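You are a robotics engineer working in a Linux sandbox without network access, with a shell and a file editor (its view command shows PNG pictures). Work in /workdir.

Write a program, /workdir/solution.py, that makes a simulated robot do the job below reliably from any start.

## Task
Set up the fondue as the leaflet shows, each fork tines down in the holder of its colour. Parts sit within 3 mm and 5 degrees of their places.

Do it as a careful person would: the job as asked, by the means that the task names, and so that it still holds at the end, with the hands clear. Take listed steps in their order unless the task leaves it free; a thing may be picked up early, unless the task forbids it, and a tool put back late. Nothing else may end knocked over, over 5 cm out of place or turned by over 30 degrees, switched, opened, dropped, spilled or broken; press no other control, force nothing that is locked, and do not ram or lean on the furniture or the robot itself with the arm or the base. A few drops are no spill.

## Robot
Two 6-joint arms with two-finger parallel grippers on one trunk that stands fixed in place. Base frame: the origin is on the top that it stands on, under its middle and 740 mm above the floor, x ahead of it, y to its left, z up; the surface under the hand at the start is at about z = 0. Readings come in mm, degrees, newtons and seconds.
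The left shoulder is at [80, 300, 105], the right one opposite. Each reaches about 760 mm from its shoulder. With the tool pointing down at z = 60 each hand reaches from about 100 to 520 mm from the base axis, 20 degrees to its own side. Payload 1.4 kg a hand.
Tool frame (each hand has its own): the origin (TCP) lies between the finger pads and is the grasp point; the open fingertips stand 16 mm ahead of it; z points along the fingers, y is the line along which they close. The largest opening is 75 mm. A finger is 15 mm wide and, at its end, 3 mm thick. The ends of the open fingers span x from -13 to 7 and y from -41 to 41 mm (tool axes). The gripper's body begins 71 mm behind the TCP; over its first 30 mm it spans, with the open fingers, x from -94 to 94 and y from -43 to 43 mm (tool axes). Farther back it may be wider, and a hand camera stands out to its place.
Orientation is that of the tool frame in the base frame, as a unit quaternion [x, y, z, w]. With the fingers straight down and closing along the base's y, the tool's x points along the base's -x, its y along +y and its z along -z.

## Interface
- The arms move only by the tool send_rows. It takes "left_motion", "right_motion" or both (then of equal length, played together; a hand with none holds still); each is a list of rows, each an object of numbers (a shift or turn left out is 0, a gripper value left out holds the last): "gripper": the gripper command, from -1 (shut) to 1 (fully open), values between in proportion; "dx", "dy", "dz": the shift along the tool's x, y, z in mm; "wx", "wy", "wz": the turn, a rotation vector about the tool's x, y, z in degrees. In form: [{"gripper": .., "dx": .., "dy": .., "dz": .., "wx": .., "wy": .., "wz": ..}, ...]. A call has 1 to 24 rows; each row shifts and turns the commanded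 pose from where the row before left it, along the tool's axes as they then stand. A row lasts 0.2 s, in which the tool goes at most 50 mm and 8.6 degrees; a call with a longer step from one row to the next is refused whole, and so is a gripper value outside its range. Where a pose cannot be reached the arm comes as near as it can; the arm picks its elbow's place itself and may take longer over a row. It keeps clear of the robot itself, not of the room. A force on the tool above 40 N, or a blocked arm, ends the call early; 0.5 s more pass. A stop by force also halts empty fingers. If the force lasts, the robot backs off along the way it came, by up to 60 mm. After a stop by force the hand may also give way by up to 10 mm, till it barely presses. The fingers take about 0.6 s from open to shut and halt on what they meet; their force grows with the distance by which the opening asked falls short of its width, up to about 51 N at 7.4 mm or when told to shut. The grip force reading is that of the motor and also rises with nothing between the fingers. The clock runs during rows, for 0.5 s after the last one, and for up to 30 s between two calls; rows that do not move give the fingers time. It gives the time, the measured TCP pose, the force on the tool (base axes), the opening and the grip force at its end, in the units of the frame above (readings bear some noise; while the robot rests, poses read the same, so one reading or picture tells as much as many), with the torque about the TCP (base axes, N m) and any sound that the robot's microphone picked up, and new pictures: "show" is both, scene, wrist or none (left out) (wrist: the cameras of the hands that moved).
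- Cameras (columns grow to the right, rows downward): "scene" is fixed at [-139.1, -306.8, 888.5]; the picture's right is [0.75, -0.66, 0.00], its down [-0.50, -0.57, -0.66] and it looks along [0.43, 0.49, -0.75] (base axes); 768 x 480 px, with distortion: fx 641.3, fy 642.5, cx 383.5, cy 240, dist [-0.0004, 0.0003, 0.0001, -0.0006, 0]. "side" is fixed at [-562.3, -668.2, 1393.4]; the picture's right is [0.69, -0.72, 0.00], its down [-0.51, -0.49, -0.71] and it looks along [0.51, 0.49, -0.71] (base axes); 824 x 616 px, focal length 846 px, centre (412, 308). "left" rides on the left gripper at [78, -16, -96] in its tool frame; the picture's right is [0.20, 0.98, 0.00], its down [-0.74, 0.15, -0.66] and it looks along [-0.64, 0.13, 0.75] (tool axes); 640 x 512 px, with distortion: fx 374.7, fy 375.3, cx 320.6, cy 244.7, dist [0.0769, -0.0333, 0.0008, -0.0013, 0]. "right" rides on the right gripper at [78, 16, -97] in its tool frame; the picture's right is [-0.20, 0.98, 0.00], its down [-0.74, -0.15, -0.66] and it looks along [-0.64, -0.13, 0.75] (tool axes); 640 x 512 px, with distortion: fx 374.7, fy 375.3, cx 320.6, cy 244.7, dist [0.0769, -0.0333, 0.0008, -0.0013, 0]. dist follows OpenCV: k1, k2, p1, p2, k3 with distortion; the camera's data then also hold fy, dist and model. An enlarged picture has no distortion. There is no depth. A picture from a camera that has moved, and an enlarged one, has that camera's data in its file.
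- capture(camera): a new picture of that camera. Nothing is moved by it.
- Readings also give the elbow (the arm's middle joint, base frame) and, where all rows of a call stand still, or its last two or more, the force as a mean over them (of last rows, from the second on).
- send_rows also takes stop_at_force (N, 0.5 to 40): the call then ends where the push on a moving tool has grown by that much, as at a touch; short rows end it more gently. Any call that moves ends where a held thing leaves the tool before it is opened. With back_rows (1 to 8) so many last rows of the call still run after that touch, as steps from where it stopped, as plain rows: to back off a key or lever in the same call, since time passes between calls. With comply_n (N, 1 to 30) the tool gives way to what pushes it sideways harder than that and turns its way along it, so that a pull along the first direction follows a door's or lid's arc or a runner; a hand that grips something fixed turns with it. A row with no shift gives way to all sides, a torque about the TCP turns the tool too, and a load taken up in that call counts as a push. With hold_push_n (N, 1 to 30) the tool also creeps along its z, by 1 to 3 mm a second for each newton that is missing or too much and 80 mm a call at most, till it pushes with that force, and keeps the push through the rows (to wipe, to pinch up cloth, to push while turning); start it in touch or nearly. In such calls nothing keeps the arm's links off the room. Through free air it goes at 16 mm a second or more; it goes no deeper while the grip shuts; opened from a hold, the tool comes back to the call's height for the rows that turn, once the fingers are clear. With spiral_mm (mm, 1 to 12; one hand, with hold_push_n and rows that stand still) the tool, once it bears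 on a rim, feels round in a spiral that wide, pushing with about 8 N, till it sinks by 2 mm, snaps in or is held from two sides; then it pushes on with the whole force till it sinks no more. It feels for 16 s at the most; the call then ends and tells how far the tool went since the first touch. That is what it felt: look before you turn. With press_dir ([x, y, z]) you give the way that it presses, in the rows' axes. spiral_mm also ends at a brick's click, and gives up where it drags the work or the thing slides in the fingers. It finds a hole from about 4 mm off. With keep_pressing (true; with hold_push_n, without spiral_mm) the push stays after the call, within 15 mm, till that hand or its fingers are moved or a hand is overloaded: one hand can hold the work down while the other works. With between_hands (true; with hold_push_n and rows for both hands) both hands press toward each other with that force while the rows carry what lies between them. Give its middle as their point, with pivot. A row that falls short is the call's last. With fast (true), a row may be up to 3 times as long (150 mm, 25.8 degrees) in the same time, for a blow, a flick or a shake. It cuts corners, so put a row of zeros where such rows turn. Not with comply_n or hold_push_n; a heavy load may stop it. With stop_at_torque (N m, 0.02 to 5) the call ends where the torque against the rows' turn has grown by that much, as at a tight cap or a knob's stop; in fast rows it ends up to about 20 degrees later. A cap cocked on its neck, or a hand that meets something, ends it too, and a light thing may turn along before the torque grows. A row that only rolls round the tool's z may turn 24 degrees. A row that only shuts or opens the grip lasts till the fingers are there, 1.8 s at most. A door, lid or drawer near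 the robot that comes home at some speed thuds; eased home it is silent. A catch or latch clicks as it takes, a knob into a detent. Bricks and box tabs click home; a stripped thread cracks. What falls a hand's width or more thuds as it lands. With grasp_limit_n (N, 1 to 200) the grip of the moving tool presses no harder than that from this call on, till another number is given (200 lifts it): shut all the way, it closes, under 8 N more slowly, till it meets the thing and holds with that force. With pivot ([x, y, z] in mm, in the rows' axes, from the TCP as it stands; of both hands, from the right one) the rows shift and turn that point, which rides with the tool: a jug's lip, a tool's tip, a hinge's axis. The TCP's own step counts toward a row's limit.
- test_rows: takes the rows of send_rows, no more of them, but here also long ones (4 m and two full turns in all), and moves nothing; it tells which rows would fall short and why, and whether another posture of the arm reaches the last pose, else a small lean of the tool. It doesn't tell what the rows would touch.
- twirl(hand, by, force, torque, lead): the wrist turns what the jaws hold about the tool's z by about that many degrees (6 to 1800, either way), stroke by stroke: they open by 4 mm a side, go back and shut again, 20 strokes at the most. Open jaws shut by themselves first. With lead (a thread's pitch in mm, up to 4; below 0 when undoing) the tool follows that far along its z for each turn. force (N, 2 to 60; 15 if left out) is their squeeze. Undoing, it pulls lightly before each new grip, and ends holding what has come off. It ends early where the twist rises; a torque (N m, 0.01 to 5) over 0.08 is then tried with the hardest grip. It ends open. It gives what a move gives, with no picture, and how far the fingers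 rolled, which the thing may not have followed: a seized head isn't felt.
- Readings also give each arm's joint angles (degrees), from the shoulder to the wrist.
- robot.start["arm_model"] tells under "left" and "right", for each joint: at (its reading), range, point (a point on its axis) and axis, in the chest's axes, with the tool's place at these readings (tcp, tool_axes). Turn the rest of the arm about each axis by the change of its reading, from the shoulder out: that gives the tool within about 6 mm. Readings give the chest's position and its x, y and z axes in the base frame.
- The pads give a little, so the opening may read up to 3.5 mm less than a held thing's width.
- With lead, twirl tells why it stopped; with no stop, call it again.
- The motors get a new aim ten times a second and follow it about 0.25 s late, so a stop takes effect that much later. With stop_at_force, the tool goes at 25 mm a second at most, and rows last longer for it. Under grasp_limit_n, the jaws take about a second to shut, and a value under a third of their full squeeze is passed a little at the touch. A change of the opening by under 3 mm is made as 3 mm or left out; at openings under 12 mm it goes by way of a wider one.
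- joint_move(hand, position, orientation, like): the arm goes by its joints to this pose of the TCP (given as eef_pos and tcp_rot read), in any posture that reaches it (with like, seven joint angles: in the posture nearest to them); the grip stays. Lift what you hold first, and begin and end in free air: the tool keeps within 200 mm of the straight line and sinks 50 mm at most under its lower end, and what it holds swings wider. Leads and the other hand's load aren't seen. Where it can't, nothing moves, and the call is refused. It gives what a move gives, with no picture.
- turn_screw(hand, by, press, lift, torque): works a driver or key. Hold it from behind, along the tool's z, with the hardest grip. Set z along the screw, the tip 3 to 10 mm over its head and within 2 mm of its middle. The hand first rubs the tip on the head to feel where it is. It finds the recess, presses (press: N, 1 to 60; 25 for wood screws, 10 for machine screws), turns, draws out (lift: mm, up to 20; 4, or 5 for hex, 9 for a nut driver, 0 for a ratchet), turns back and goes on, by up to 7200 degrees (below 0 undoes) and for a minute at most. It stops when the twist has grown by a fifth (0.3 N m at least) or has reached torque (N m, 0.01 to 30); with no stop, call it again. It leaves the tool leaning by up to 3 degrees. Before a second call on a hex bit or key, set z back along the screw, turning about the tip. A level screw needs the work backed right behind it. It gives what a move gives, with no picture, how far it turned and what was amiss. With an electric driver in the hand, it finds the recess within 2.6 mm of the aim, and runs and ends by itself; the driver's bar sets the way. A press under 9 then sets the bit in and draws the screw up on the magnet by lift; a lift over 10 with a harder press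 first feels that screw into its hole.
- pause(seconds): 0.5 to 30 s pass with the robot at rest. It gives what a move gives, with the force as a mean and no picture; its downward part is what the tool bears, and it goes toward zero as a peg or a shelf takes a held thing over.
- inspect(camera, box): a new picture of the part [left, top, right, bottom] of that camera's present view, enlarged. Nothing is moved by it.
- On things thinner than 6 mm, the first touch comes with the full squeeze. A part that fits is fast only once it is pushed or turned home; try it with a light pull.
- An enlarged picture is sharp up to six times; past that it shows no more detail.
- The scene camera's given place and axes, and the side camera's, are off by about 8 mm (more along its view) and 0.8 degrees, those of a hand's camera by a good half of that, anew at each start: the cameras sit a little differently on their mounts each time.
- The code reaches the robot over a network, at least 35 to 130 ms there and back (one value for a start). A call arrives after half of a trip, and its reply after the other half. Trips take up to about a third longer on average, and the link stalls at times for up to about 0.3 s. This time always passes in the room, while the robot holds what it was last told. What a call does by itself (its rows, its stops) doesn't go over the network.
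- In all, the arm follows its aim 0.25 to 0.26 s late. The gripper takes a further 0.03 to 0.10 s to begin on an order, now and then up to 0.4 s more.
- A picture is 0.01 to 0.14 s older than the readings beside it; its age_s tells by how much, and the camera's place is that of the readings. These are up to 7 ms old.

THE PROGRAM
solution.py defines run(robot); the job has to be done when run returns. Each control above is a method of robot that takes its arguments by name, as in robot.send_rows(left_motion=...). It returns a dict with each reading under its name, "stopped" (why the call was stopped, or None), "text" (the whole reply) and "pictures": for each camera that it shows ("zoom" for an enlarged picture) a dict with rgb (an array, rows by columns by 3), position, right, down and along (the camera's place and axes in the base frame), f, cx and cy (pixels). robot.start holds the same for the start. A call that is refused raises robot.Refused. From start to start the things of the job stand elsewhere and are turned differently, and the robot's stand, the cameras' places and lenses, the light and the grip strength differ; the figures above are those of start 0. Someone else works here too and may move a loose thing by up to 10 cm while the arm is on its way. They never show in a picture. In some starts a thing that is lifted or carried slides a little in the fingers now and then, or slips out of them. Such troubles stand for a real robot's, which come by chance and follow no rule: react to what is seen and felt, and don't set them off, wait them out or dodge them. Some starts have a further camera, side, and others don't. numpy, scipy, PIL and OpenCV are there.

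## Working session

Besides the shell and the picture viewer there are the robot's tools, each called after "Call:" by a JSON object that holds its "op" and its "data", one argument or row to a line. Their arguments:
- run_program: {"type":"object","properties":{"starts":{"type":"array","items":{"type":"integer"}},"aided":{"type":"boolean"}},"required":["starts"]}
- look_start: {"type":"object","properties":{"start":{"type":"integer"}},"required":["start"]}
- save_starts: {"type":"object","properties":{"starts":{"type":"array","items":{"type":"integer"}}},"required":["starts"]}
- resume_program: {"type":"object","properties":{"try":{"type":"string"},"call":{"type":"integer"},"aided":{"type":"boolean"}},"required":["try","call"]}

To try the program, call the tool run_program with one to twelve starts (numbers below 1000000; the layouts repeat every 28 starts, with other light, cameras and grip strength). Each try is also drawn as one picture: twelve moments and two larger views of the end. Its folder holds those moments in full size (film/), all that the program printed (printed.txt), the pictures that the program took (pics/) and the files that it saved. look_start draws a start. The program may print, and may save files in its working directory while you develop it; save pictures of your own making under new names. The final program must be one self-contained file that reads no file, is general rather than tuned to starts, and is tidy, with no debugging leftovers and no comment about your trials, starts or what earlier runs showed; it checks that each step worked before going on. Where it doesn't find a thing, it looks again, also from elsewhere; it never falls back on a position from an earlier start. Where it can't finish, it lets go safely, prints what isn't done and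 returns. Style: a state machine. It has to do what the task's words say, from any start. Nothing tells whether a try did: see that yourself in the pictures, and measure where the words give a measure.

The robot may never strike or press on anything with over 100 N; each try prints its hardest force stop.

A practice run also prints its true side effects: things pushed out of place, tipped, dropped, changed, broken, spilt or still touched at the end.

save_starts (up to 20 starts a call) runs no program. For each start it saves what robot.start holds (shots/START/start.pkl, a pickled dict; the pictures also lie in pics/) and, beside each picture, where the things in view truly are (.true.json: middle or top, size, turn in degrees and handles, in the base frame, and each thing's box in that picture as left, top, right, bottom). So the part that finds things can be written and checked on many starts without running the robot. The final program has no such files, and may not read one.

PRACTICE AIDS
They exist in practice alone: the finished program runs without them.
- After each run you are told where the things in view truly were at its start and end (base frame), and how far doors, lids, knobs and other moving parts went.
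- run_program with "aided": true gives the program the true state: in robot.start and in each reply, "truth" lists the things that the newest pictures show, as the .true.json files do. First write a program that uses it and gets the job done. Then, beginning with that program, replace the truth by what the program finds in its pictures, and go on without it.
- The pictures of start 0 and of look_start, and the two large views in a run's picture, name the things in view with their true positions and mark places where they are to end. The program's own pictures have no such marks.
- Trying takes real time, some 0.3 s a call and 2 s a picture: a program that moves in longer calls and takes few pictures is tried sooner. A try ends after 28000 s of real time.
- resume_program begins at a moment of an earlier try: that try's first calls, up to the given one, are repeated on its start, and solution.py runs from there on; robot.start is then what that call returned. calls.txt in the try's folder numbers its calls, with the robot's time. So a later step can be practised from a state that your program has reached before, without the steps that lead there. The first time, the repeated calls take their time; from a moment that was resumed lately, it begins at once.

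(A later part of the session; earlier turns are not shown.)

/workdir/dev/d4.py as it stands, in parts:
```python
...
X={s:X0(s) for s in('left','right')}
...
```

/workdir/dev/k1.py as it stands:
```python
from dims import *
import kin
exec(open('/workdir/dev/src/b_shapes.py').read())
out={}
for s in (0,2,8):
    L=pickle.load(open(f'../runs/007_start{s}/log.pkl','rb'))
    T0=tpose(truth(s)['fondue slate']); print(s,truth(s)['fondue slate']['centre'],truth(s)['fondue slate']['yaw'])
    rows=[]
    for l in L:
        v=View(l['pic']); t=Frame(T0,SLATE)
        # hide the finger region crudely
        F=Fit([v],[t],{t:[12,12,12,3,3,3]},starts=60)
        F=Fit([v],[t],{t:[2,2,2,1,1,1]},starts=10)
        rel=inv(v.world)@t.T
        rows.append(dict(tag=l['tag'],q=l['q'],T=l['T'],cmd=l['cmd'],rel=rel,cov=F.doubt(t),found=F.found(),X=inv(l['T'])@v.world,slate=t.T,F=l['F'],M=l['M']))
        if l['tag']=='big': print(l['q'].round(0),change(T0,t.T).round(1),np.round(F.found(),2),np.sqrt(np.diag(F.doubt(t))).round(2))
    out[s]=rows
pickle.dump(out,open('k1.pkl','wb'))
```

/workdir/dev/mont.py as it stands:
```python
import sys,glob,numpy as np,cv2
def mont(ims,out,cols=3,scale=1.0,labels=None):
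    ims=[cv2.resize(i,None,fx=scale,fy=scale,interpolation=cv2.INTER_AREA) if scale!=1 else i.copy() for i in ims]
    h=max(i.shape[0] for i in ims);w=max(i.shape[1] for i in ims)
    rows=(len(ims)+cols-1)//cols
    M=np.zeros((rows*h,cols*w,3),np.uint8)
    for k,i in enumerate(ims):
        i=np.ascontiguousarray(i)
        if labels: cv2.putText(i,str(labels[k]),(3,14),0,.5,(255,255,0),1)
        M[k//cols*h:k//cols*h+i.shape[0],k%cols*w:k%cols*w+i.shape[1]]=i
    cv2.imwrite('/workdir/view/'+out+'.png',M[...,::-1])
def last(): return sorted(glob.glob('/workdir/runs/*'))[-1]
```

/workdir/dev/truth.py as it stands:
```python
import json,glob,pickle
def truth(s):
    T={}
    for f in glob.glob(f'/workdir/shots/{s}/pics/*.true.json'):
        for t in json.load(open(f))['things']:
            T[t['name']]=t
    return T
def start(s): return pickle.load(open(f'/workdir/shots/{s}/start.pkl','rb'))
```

```bash
cd /workdir/dev
python - <<'EOF'
import pickle,numpy as np
from mont import mont
L=pickle.load(open('../runs/006_start0/log.pkl','rb'))
print([(l['name'],l['el']) for l in L])
mont([l['zoom']['rgb'] for l in L],'a',5,.55,[l['name']+str(l['el']) for l in L])
p=L[0]['full']; print({k:v for k,v in p.items() if k!='rgb'}); p=L[0]['zoom']; print({k:v for k,v in p.items() if k!='rgb'})
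EOF
```

```text
[('fondue slate', 70), ('fondue slate', 50), ('fondue slate', 28), ('fondue burner', 70), ('fondue burner', 50), ('flame ring', 70), ('flame ring', 50), ('flame ring', 28), ('pot stand', 70), ('pot stand', 50), ('pot stand', 28), ('fondue pot', 70), ('fondue pot', 50), ('fondue pot', 28), ('splash guard', 70), ('splash guard', 50), ('splash guard', 28), ('fondue lid', 70), ('fondue lid', 50), ('fondue lid', 28), ('white fondue fork', 70), ('white fondue fork', 50), ('white fondue fork', 28)]
{'position': array([334.8, 234.6, 278.3]), 'right': array([-0.9133,  0.227 , -0.3382]), 'down': array([0.1248, 0.9463, 0.2984]), 'along': array([ 0.3878,  0.2303, -0.8925]), 'f': 374.7, 'cx': 320.6, 'cy': 244.7, 'fy': 375.3, 'dist': array([ 0.0769, -0.0333,  0.0008, -0.0013,  0.    ]), 'model': 'radial', 'age_s': 0.089}
{'position': array([334.8, 234.6, 278.3]), 'right': array([-0.9133,  0.227 , -0.3382]), 'down': array([0.1248, 0.9463, 0.2984]), 'along': array([ 0.3878,  0.2303, -0.8925]), 'f': 629.3, 'cx': 326.7, 'cy': 431.7, 'age_s': 0.082}
```

View /workdir/view/a.png

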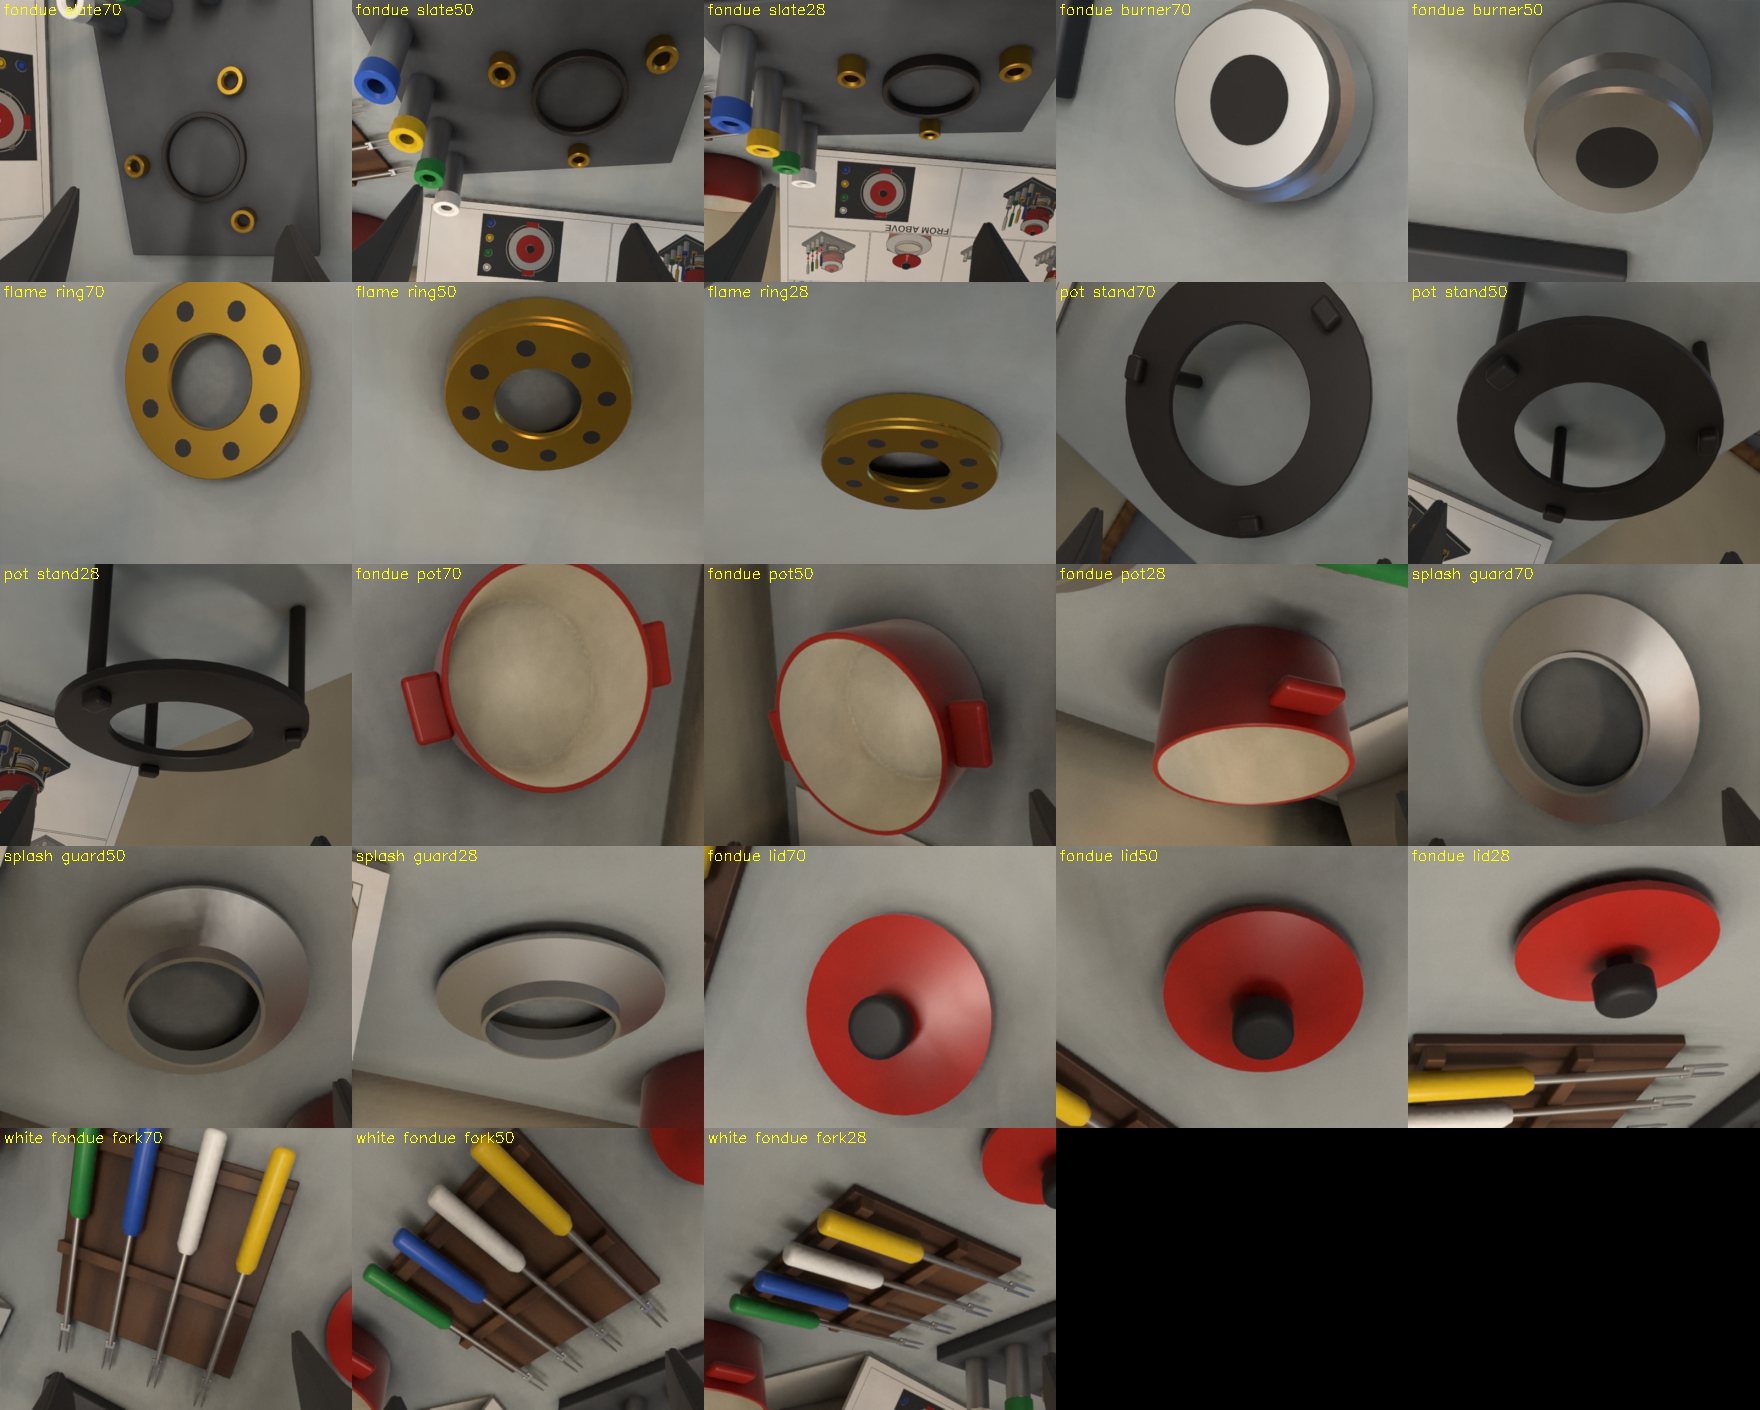

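```bash
cd /workdir/dev; mkdir -p old; cp src/*.py old/; sed -i 's#/dev/src/#/dev/old/#g' dims.py k1.py
cat > src/a_geom.py <<'EOF'
import itertools

import cv2
import numpy as np
from scipy.spatial import ConvexHull
from scipy.spatial.transform import Rotation

RAD = np.pi / 180
UP = np.array([0.0, 0.0, 1.0])


# ---------------------------------------------------------------- poses (4x4 matrices or stacks of them; mm, degrees)

def pose(R=np.eye(3), p=(0, 0, 0)):
    T = np.zeros((*np.broadcast_shapes(np.shape(R)[:-2], np.shape(p)[:-1]), 4, 4))
    T[..., :3, :3], T[..., :3, 3], T[..., 3, 3] = R, p, 1
    return T


def at(x, y, z):
    return pose(p=np.stack(np.broadcast_arrays(x, y, z), -1))


def about(axis, angle):
    angle, i, j = np.asarray(angle) * RAD, (axis + 1) % 3, (axis + 2) % 3
    T = np.zeros((*angle.shape, 4, 4))
    T[..., axis, axis] = T[..., 3, 3] = 1
    T[..., i, i] = T[..., j, j] = np.cos(angle)
    T[..., j, i], T[..., i, j] = np.sin(angle), -np.sin(angle)
    return T


def rx(angle):
    return about(0, angle)


def ry(angle):
    return about(1, angle)


def rz(angle):
    return about(2, angle)


def turn(vector):
    return cv2.Rodrigues(np.asarray(vector, float) * RAD)[0]


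def turn_of(R):
    return Rotation.from_matrix(R).as_rotvec() / RAD


def inv(T):
    R = np.swapaxes(T[..., :3, :3], -1, -2)
    return pose(R, -(R @ T[..., :3, 3:])[..., 0])


def tidy(T):
    u, _, v = np.linalg.svd(T[:3, :3])
    return pose(u @ v, T[:3, 3])


def carry(T, points):
    return np.asarray(points) @ np.swapaxes(T[..., :3, :3], -1, -2) + (T[..., None, :3, 3] if T.ndim > 2 else T[:3, 3])


def change(A, B):
    """Shift and turn (about A's origin, in the outer axes) that take pose A to pose B."""
    return np.r_[B[:3, 3] - A[:3, 3], turn_of(B[:3, :3] @ A[:3, :3].T)]


def changed(T, step):
    return pose(turn(step[3:]) @ T[:3, :3], T[:3, 3] + step[:3])


def lever(arm):
    """Takes a small shift and turn about one point to the same about a point that lies arm further."""
    M = np.eye(6)
    M[:3, 3:] = np.cross(np.eye(3), arm).T * RAD
    return M


def both(R):
    """Turns the axes of a shift and turn."""
    return np.kron(np.eye(2), R[:3, :3])


def norm(v):
    return np.linalg.norm(v, axis=-1)


def unit(v):
    return v / np.maximum(norm(v), 1e-9)[..., None]


def angle_between(a, b):
    return np.arccos(np.clip((unit(a) * unit(b)).sum(-1), -1, 1)) / RAD


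def bearing(v):
    return np.arctan2(v[..., 1], v[..., 0]) / RAD


def wrap(angle, period=360):
    return (angle + period / 2) % period - period / 2


def polar(radius, angle, z=0.0):
    return np.stack(np.broadcast_arrays(radius * np.cos(angle * RAD), radius * np.sin(angle * RAD), z), -1)


def grid(*axes):
    """All combinations of the axes' values, as one array for each axis."""
    return [values.ravel() for values in np.meshgrid(*axes, indexing="ij")]


# ---------------------------------------------------------------- shapes

def box(low, high, T=np.eye(4)):
    return carry(T, list(itertools.product(*zip(low, high))))


class Shape:
    """A thing's solids (upright tubes and convex hulls), the edges that a camera sees on it, and its colours."""

    def __init__(self, tubes=(), hulls=(), rings=(), walls=(), lines=(), marks=()):
        self.tubes = np.array(tubes, float).reshape(-1, 6)      # x, y, inner r, outer r, low z, high z
        self.hulls = [np.array(h, float) for h in hulls]
        self.planes = [np.unique(ConvexHull(h).equations.round(5), axis=0) for h in self.hulls]
        self.rings = list(rings)                                # x, y, r, z
        self.walls = list(walls)                                # x, y, low r, low z, high r, high z
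        self.lines = [np.array(ends, float) for ends in lines]
        self.marks = [(colour, np.array(points, float).reshape(-1, 3)) for colour, points in marks]
        bounds = self.hulls + [box((x - r, y - r, a), (x + r, y + r, b)) for x, y, _, r, a, b in self.tubes]
        self.low, self.high = np.vstack(bounds).min(0), np.vstack(bounds).max(0)
        self.middle, self.radius = (self.low + self.high) / 2, norm(self.high - self.low) / 2

    def edges(self, eye, spacing):
        """Points and tangents on the edges as seen from eye, in the shape's own frame."""
        points, tangents, lines = [], [], list(self.lines)
        for x, y, r, z in self.rings:
            angles = np.linspace(0, 360, max(8, int(2 * np.pi * r / spacing)), endpoint=False)
            points.append(polar(r, angles, z) + (x, y, 0))
            tangents.append(polar(1, angles + 90))
        for x, y, r0, z0, r1, z1 in self.walls:
            away, level_r = eye[:2] - (x, y), r0 + (r1 - r0) * (eye[2] - z0) / (z1 - z0)
            if norm(away) > 1.1 * abs(level_r):
                for sign in (1, -1):
                    angle = bearing(away) + sign * np.arccos(level_r / norm(away)) / RAD
                    lines.append((polar(r0, angle, z0) + (x, y, 0), polar(r1, angle, z1) + (x, y, 0)))
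        for a, b in lines:
            count = max(2, int(norm(b - a) / spacing))
            points.append(a + np.outer((np.arange(count) + 0.5) / count, b - a))
            tangents.append(np.tile(unit(b - a), (count, 1)))
        return np.vstack(points), np.vstack(tangents)

    def skin(self, spacing, growth=0.0):
        """Points all over the solids, so far apart at the origin and by growth more for each mm from it."""
        dense = list(self.hulls)
        for x, y, inner, outer, low, high in self.tubes:
            r, z, angle = grid([outer, inner], np.r_[low, high, low:high:spacing / 2], np.arange(0, 360, 4.0))
            dense.append(polar(r, angle, z) + (x, y, 0))
        a, b = grid(np.linspace(0, 1, 17), np.linspace(0, 1, 17))
        shares = np.c_[a, b, 1 - a - b][a + b <= 1]
        shares = shares[np.argsort(shares.min(1), kind="stable")]
        dense += [(shares @ h[ConvexHull(h).simplices]).swapaxes(0, 1).reshape(-1, 3) for h in self.hulls]
        dense, kept = np.vstack(dense), []
        while len(dense):
            kept.append(dense[0])
            dense = dense[norm(dense - dense[0]) > spacing + growth * norm(dense[0])]
        return np.array(kept)

    def hides(self, points, eye, grow):
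        """Which points the solids, grown by so much, hide from eye."""
        ray = eye - points
        ray[np.abs(ray) < 1e-6] = 1e-6
        hidden = np.zeros(len(points), bool)
        if len(self.tubes):
            x, y, inner, outer, low, high = self.tubes.T[:, :, None]
            px, py = points[:, 0] - x, points[:, 1] - y
            a = ray[:, 0] ** 2 + ray[:, 1] ** 2
            b, c = px * ray[:, 0] + py * ray[:, 1], px ** 2 + py ** 2
            root = np.sqrt(np.maximum(b * b - a * (c - (outer + grow) ** 2), 0))
            ends = (low - grow - points[:, 2]) / ray[:, 2], (high + grow - points[:, 2]) / ray[:, 2]
            t0 = np.maximum(np.maximum((-b - root) / a, np.minimum(*ends)), 0)
            t1 = np.minimum(np.minimum((-b + root) / a, np.maximum(*ends)), 1)
            widest = np.maximum(a * t0 * t0 + 2 * b * t0, a * t1 * t1 + 2 * b * t1) + c
            hidden |= ((t1 > t0) & (widest > np.maximum(inner - grow, 0) ** 2)).any(0)
        for planes in self.planes:
            slope = ray @ planes[:, :3].T
            t = (grow - points @ planes[:, :3].T - planes[:, 3]) / np.where(slope == 0, 1e-9, slope)
            hidden |= np.where(slope < 0, t, 0).max(1).clip(0) < np.where(slope >= 0, t, 1).min(1).clip(None, 1)
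        return hidden

    def distance(self, points, within=45):
        """Distance of each point from the solids (below zero inside), up to within."""
        result = np.full(points.shape[:-1], float(within))
        near = ((points > self.low - within) & (points < self.high + within)).all(-1)
        points, nearest = points[near], result[near]
        for x, y, inner, outer, low, high in self.tubes:
            r = np.hypot(points[:, 0] - x, points[:, 1] - y)
            across = np.maximum(r - outer, inner - r) if inner else r - outer
            along = np.maximum(points[:, 2] - high, low - points[:, 2])
            nearest = np.minimum(nearest, np.hypot(across.clip(0), along.clip(0)) + np.maximum(across, along).clip(None, 0))
        for planes in self.planes:
            nearest = np.minimum(nearest, (planes[:, :3] @ points.T + planes[:, 3:]).max(0))
        result[near] = nearest
        return result
EOF
cat > src/b_shapes.py <<'EOF'
# ---------------------------------------------------------------- the parts of the set (z = 0 is what each stands on)

def chain(points):
    return list(zip(points, points[1:]))


def outline(x, y, z, T=np.eye(4)):
    return chain(carry(T, [(-x, -y, z), (x, -y, z), (x, y, z), (-x, y, z), (-x, -y, z)]))


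def wall(x, y, r, low, high):
    return x, y, r, low, r, high


def circle(r, z, count=12, start=0.0):
    return polar(r, start + np.arange(count) * 360 / count, z)


COLOURS = ("blue", "yellow", "green", "white")
SLATE_TOP, SOCKET_TOP, HOLDER_TOP = 12.0, 24.0, 67.0
SEAT = -25.0
LEG_ANGLES = (90, 210, 330)
LEGS = circle(56, 0, 3, LEG_ANGLES[0])[:, :2]
SOCKETS = LEGS + (SEAT, 0)
HOLDERS = [(82.0, y) for y in (-57.0, -19.0, 19.0, 57.0)]

SLATE = Shape(
    tubes=[(SEAT, 0, 29.7, 32.5, SLATE_TOP, 17.5), *[(x, y, 0, 8.4, SLATE_TOP, SOCKET_TOP) for x, y in SOCKETS],
           *[(x, y, 0, r, z, HOLDER_TOP) for x, y in HOLDERS for r, z in ((8.9, SLATE_TOP), (10.3, 56))]],
    hulls=[box((-104.5, -79.5, 0.5), (104.5, 79.5, 11.6))],
    rings=[(SEAT, 0, 30.1, 17.8), (SEAT, 0, 29.3, SLATE_TOP), (SEAT, 0, 32.8, SLATE_TOP),
           *[(x, y, 8.7, z) for x, y in SOCKETS for z in (SLATE_TOP, SOCKET_TOP)],
           *[(x, y, 10.4, z) for x, y in HOLDERS for z in (55.7, HOLDER_TOP)]],
    walls=[*[wall(x, y, 8.6, SLATE_TOP, SOCKET_TOP) for x, y in SOCKETS],
           *[wall(x, y, *sizes) for x, y in HOLDERS for sizes in ((9, SLATE_TOP, 55), (10.4, 56, HOLDER_TOP))]],
    lines=outline(104.8, 79.8, 11.6) + outline(104.8, 79.8, 0.3),
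    marks=[("dark", np.column_stack(grid([-95, -45, -5, 45], [-70, -15, 15, 70], [SLATE_TOP]))),
           ("brass", np.vstack([circle(6.5, SOCKET_TOP, 4) + (x, y, 0) for x, y in SOCKETS])),
           ("painted", np.vstack([circle(8, HOLDER_TOP, 4) + (x, y, 0) for x, y in HOLDERS]))])

BURNER = Shape(
    tubes=[(0, 0, 0, 27.7, 1, 22), (0, 0, 0, 24.5, 22, 31), (0, 0, 0, 23.5, 31, 32)],
    rings=[(0, 0, 27.6, 0.5), (0, 0, 28, 22), (0, 0, 24.5, 24), (0, 0, 24.5, 31), (0, 0, 23.5, 32), (0, 0, 12, 32.1)],
    walls=[wall(0, 0, 28, 2, 22)],
    marks=[("dark", circle(7, 32.1, 6)), ("plain", circle(18, 32.1))])

FLAME_RING = Shape(
    tubes=[(0, 0, 13.8, 27.5, 8, 11), (0, 0, 25, 27.8, 0.3, 9)],
    rings=[(0, 0, 28, 0), (0, 0, 27.7, 11), (0, 0, 13.8, 11), *[(x, y, 2.7, 11.1) for x, y, _ in circle(21, 0, 8)]],
    walls=[wall(0, 0, 28, 0, 9)],
    marks=[("brass", circle(21, 11.1, 8, 22.5)), ("unpainted", circle(6, 11.1, 4)), ("unpainted", circle(38, 11.1))])

STAND = Shape(
    tubes=[(0, 0, 36, 62, 60, 64), *[(x, y, 0, 3.7, 0.5, 60) for x, y in LEGS]],
    hulls=[box((50.5, -5.5, 64), (59, 5.5, 70.3), rz(a)) for a in LEG_ANGLES],
    rings=[*[(0, 0, r, z) for r in (36, 62) for z in (60, 64)], *[(x, y, 3.6, 0.2) for x, y in LEGS]],
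    walls=[wall(x, y, 3.85, 0, 60) for x, y in LEGS],
    lines=[line for a in LEG_ANGLES for line in outline(4.5, 5.7, 70.5, rz(a) @ at(54.7, 0, 0))],
    marks=[("dark", circle(46, 64.1))])

POT = Shape(
    tubes=[*[(0, 0, 44.6 + 0.107 * (z + 7), 46.7 + 0.107 * z, max(z, 1), z + 7) for z in range(0, 56, 7)], (0, 0, 0, 45, 1, 4)],
    hulls=[box((-15.5, 53, 41), (15.5, 69, 47), rz(a)) for a in (0, 180)],
    rings=[(0, 0, 53, 56), (0, 0, 50.3, 56), (0, 0, 47, 2.9)],
    walls=[(0, 0, 47, 2, 53, 56)],
    lines=[line for a in (0, 180) for z in (41, 47)
           for line in chain(carry(rz(a), [(-15.5, 54, z), (-15.5, 69, z), (15.5, 69, z), (15.5, 54, z)]))],
    marks=[("cream", circle(32, 56.1)), ("red", circle(51.7, 56.1)), ("red", np.column_stack(grid([-8, 8], [-62, 62], [47.1])))])

GUARD = Shape(
    tubes=[(0, 0, 31.8, 34, 14, 24), (0, 0, 45, 56, 6.9, 8.9), (0, 0, 40, 47, 9, 11.5), (0, 0, 34, 40, 11.5, 14), (0, 0, 47, 49, 0.5, 7)],
    rings=[(0, 0, 56, 6.9), (0, 0, 56, 8.9), (0, 0, 34, 16.1), (0, 0, 34, 24), (0, 0, 31.8, 24), (0, 0, 31.8, 13.9)],
    walls=[wall(0, 0, 34, 16.1, 24)],
    marks=[("plain", circle(46, 12.5))])

LID = Shape(
    tubes=[(0, 0, 0, 36, 5.6, 8.7), (0, 0, 0, 18, 8, 11.5), (0, 0, 0, 4.8, 11, 20), (0, 0, 0, 10.8, 19.8, 28), (0, 0, 0, 30, 0.5, 6)],
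    rings=[(0, 0, 36, 5.6), (0, 0, 36, 8.7), (0, 0, 10.85, 19.8), (0, 0, 10.85, 28)],
    walls=[wall(0, 0, 10.85, 19.8, 28), wall(0, 0, 4.8, 13, 19.8)],
    marks=[("red", circle(27, 10)), ("dark", circle(5, 28.5, 4))])


def fork_shape(colour):
    """A fork stands on its tines."""
    return Shape(
        tubes=[(0, 0, 0, 5.8, 98, 155), (0, 0, 0, 1.6, 2, 98)],
        rings=[(0, 0, 6, 98), (0, 0, 5, 156.3)],
        walls=[wall(0, 0, 6, 98, 155), wall(0, 0, 1.75, 23, 94), (0, 0, 3, 94, 6, 98)],
        marks=[(colour, np.column_stack(grid([0], [0], np.linspace(104, 150, 6))))])


# ---------------------------------------------------------------- the robot

def fingers(gap):
    hulls, lines = [], []
    for side in (1, -1):
        def spots(*points):
            return np.array([(x, side * (gap / 2 + y), z) for x, y, z in points])
        hulls += [spots(*[(x, y, 16) for x in (7, -5) for y in (0, 2.5)], (7, 0, -11), (7, 7.3, -11), (-29, 0, -11), (-29, 4, -11)),
                  spots((7, 0, -11), (7, 7.3, -11), (-29, 0, -11), (-29, 4, -11), (-50, 1, -35), (-50, 9, -35),
                        *[(x, y, z) for x in (7, -72) for y, z in ((2, -48), (23.5, -50), (2, -66), (23.5, -66))])]
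        lines += [spots((7, 2.58, 15), (7, 6.8, -8.6)), spots((7, 8.1, -13.2), (6.8, 23.6, -50)), spots((6.5, 0.5, 16), (6.5, 2, 16))]
        if gap > 60:
            lines += [spots((-5.8, -0.4, 14), (-41.4, 1.6, -25)), spots((5, 0, 16), (-3, 0, 16))]
    return Shape(hulls=hulls, lines=lines)


def palm(side):
    """The gripper's body and the camera on it."""
    return Shape(hulls=[box((-94, -43, -100), (7, 43, -66)), box((-94, -55, -66), (-70, 55, -48)),
                        box((55, -16 * side - 24, -135), (104, -16 * side + 24, -80)), box((0, -30, -150), (60, 30, -105))])


MOUNTS = {side: tidy(pose([[0.2 * side, -0.74, -0.64], [0.98, 0.15 * side, 0.13 * side], [0, -0.66, 0.75]], (78.3, -16.3 * side, -97)))
          for side in (1, -1)}
LINKS = [Shape([(0, 0, 0, 50, -105, 45)]), Shape([(0, 0, 0, 45, -35, 300)]), Shape([(-50, 0, 0, 48, -35, 70), (-60, 0, 0, 38, 70, 280)]),
         Shape([(0, 0, 0, 48, -35, 105)]), Shape([(0, 0, 0, 40, -30, 70)])]
MAST = Shape([(0, 0, 0, 50, 0, 80), (0, 0, 0, 30, 80, 900)])
EOF
python - <<'EOF'
exec(open('src/a_geom.py').read());exec(open('src/b_shapes.py').read())
import time
t=time.time(); print(len(fingers(0).skin(3,.2)),len(palm(1).skin(3,.2)),[len(l.skin(45)) for l in LINKS],[len(s.skin(10)) for s in (BURNER,STAND,POT,GUARD,LID,fork_shape('blue'))],time.time()-t)
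from d4 import X
print(X['left'][:3].round(4),X['right'][:3].round(4))
from truth import *
print(truth(0).keys()); print(truth(0)['blue fondue fork']); print(truth(0)['fondue pot']); print(start(0).keys())
EOF
```

```text
117 64 [27, 47, 39, 27, 16] [62, 82, 149, 90, 43, 27] 0.0886235237121582
[[  0.2   -0.74  -0.64  78.3 ]
 [  0.98   0.15   0.13 -16.31]
 [ -0.    -0.66   0.75 -97.14]] [[ -0.2   -0.74  -0.64  78.24]
 [  0.98  -0.15  -0.13  16.34]
 [ -0.    -0.66   0.75 -96.45]]
dict_keys(['fondue slate', 'blue fondue fork', 'yellow fondue fork', 'green fondue fork', 'white fondue fork', 'fondue burner', 'flame ring', 'pot stand', 'fondue pot', 'splash guard', 'fondue lid', 'new cone', 'crank nut', 'bridge bar', 'leaflet', 'coffee mill'])
{'name': 'blue fondue fork', 'centre': [449.0, -1.0, 15.0], 'size': [12.0, 12.0, 157.0], 'yaw': 2.0, 'tilt': 87, 'foot_top_z': [2.0, 27.0]}
{'name': 'fondue pot', 'centre': [602.0, -53.0, 28.0], 'size': [106.0, 140.0, 56.0], 'yaw': -90.0, 'tilt': 0, 'foot_top_z': [0.0, 56.0]}
dict_keys(['stopped', 'text', 'time_s', 'left_eef_pos', 'left_tcp_rot', 'left_force', 'left_torque', 'left_finger_gap', 'left_gripper_force', 'left_joint angles', 'left_elbow', 'right_eef_pos', 'right_tcp_rot', 'right_force', 'right_torque', 'right_finger_gap', 'right_gripper_force', 'right_joint angles', 'right_elbow', 'chest position', 'chest axes', 'pictures', 'arm_model'])
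```

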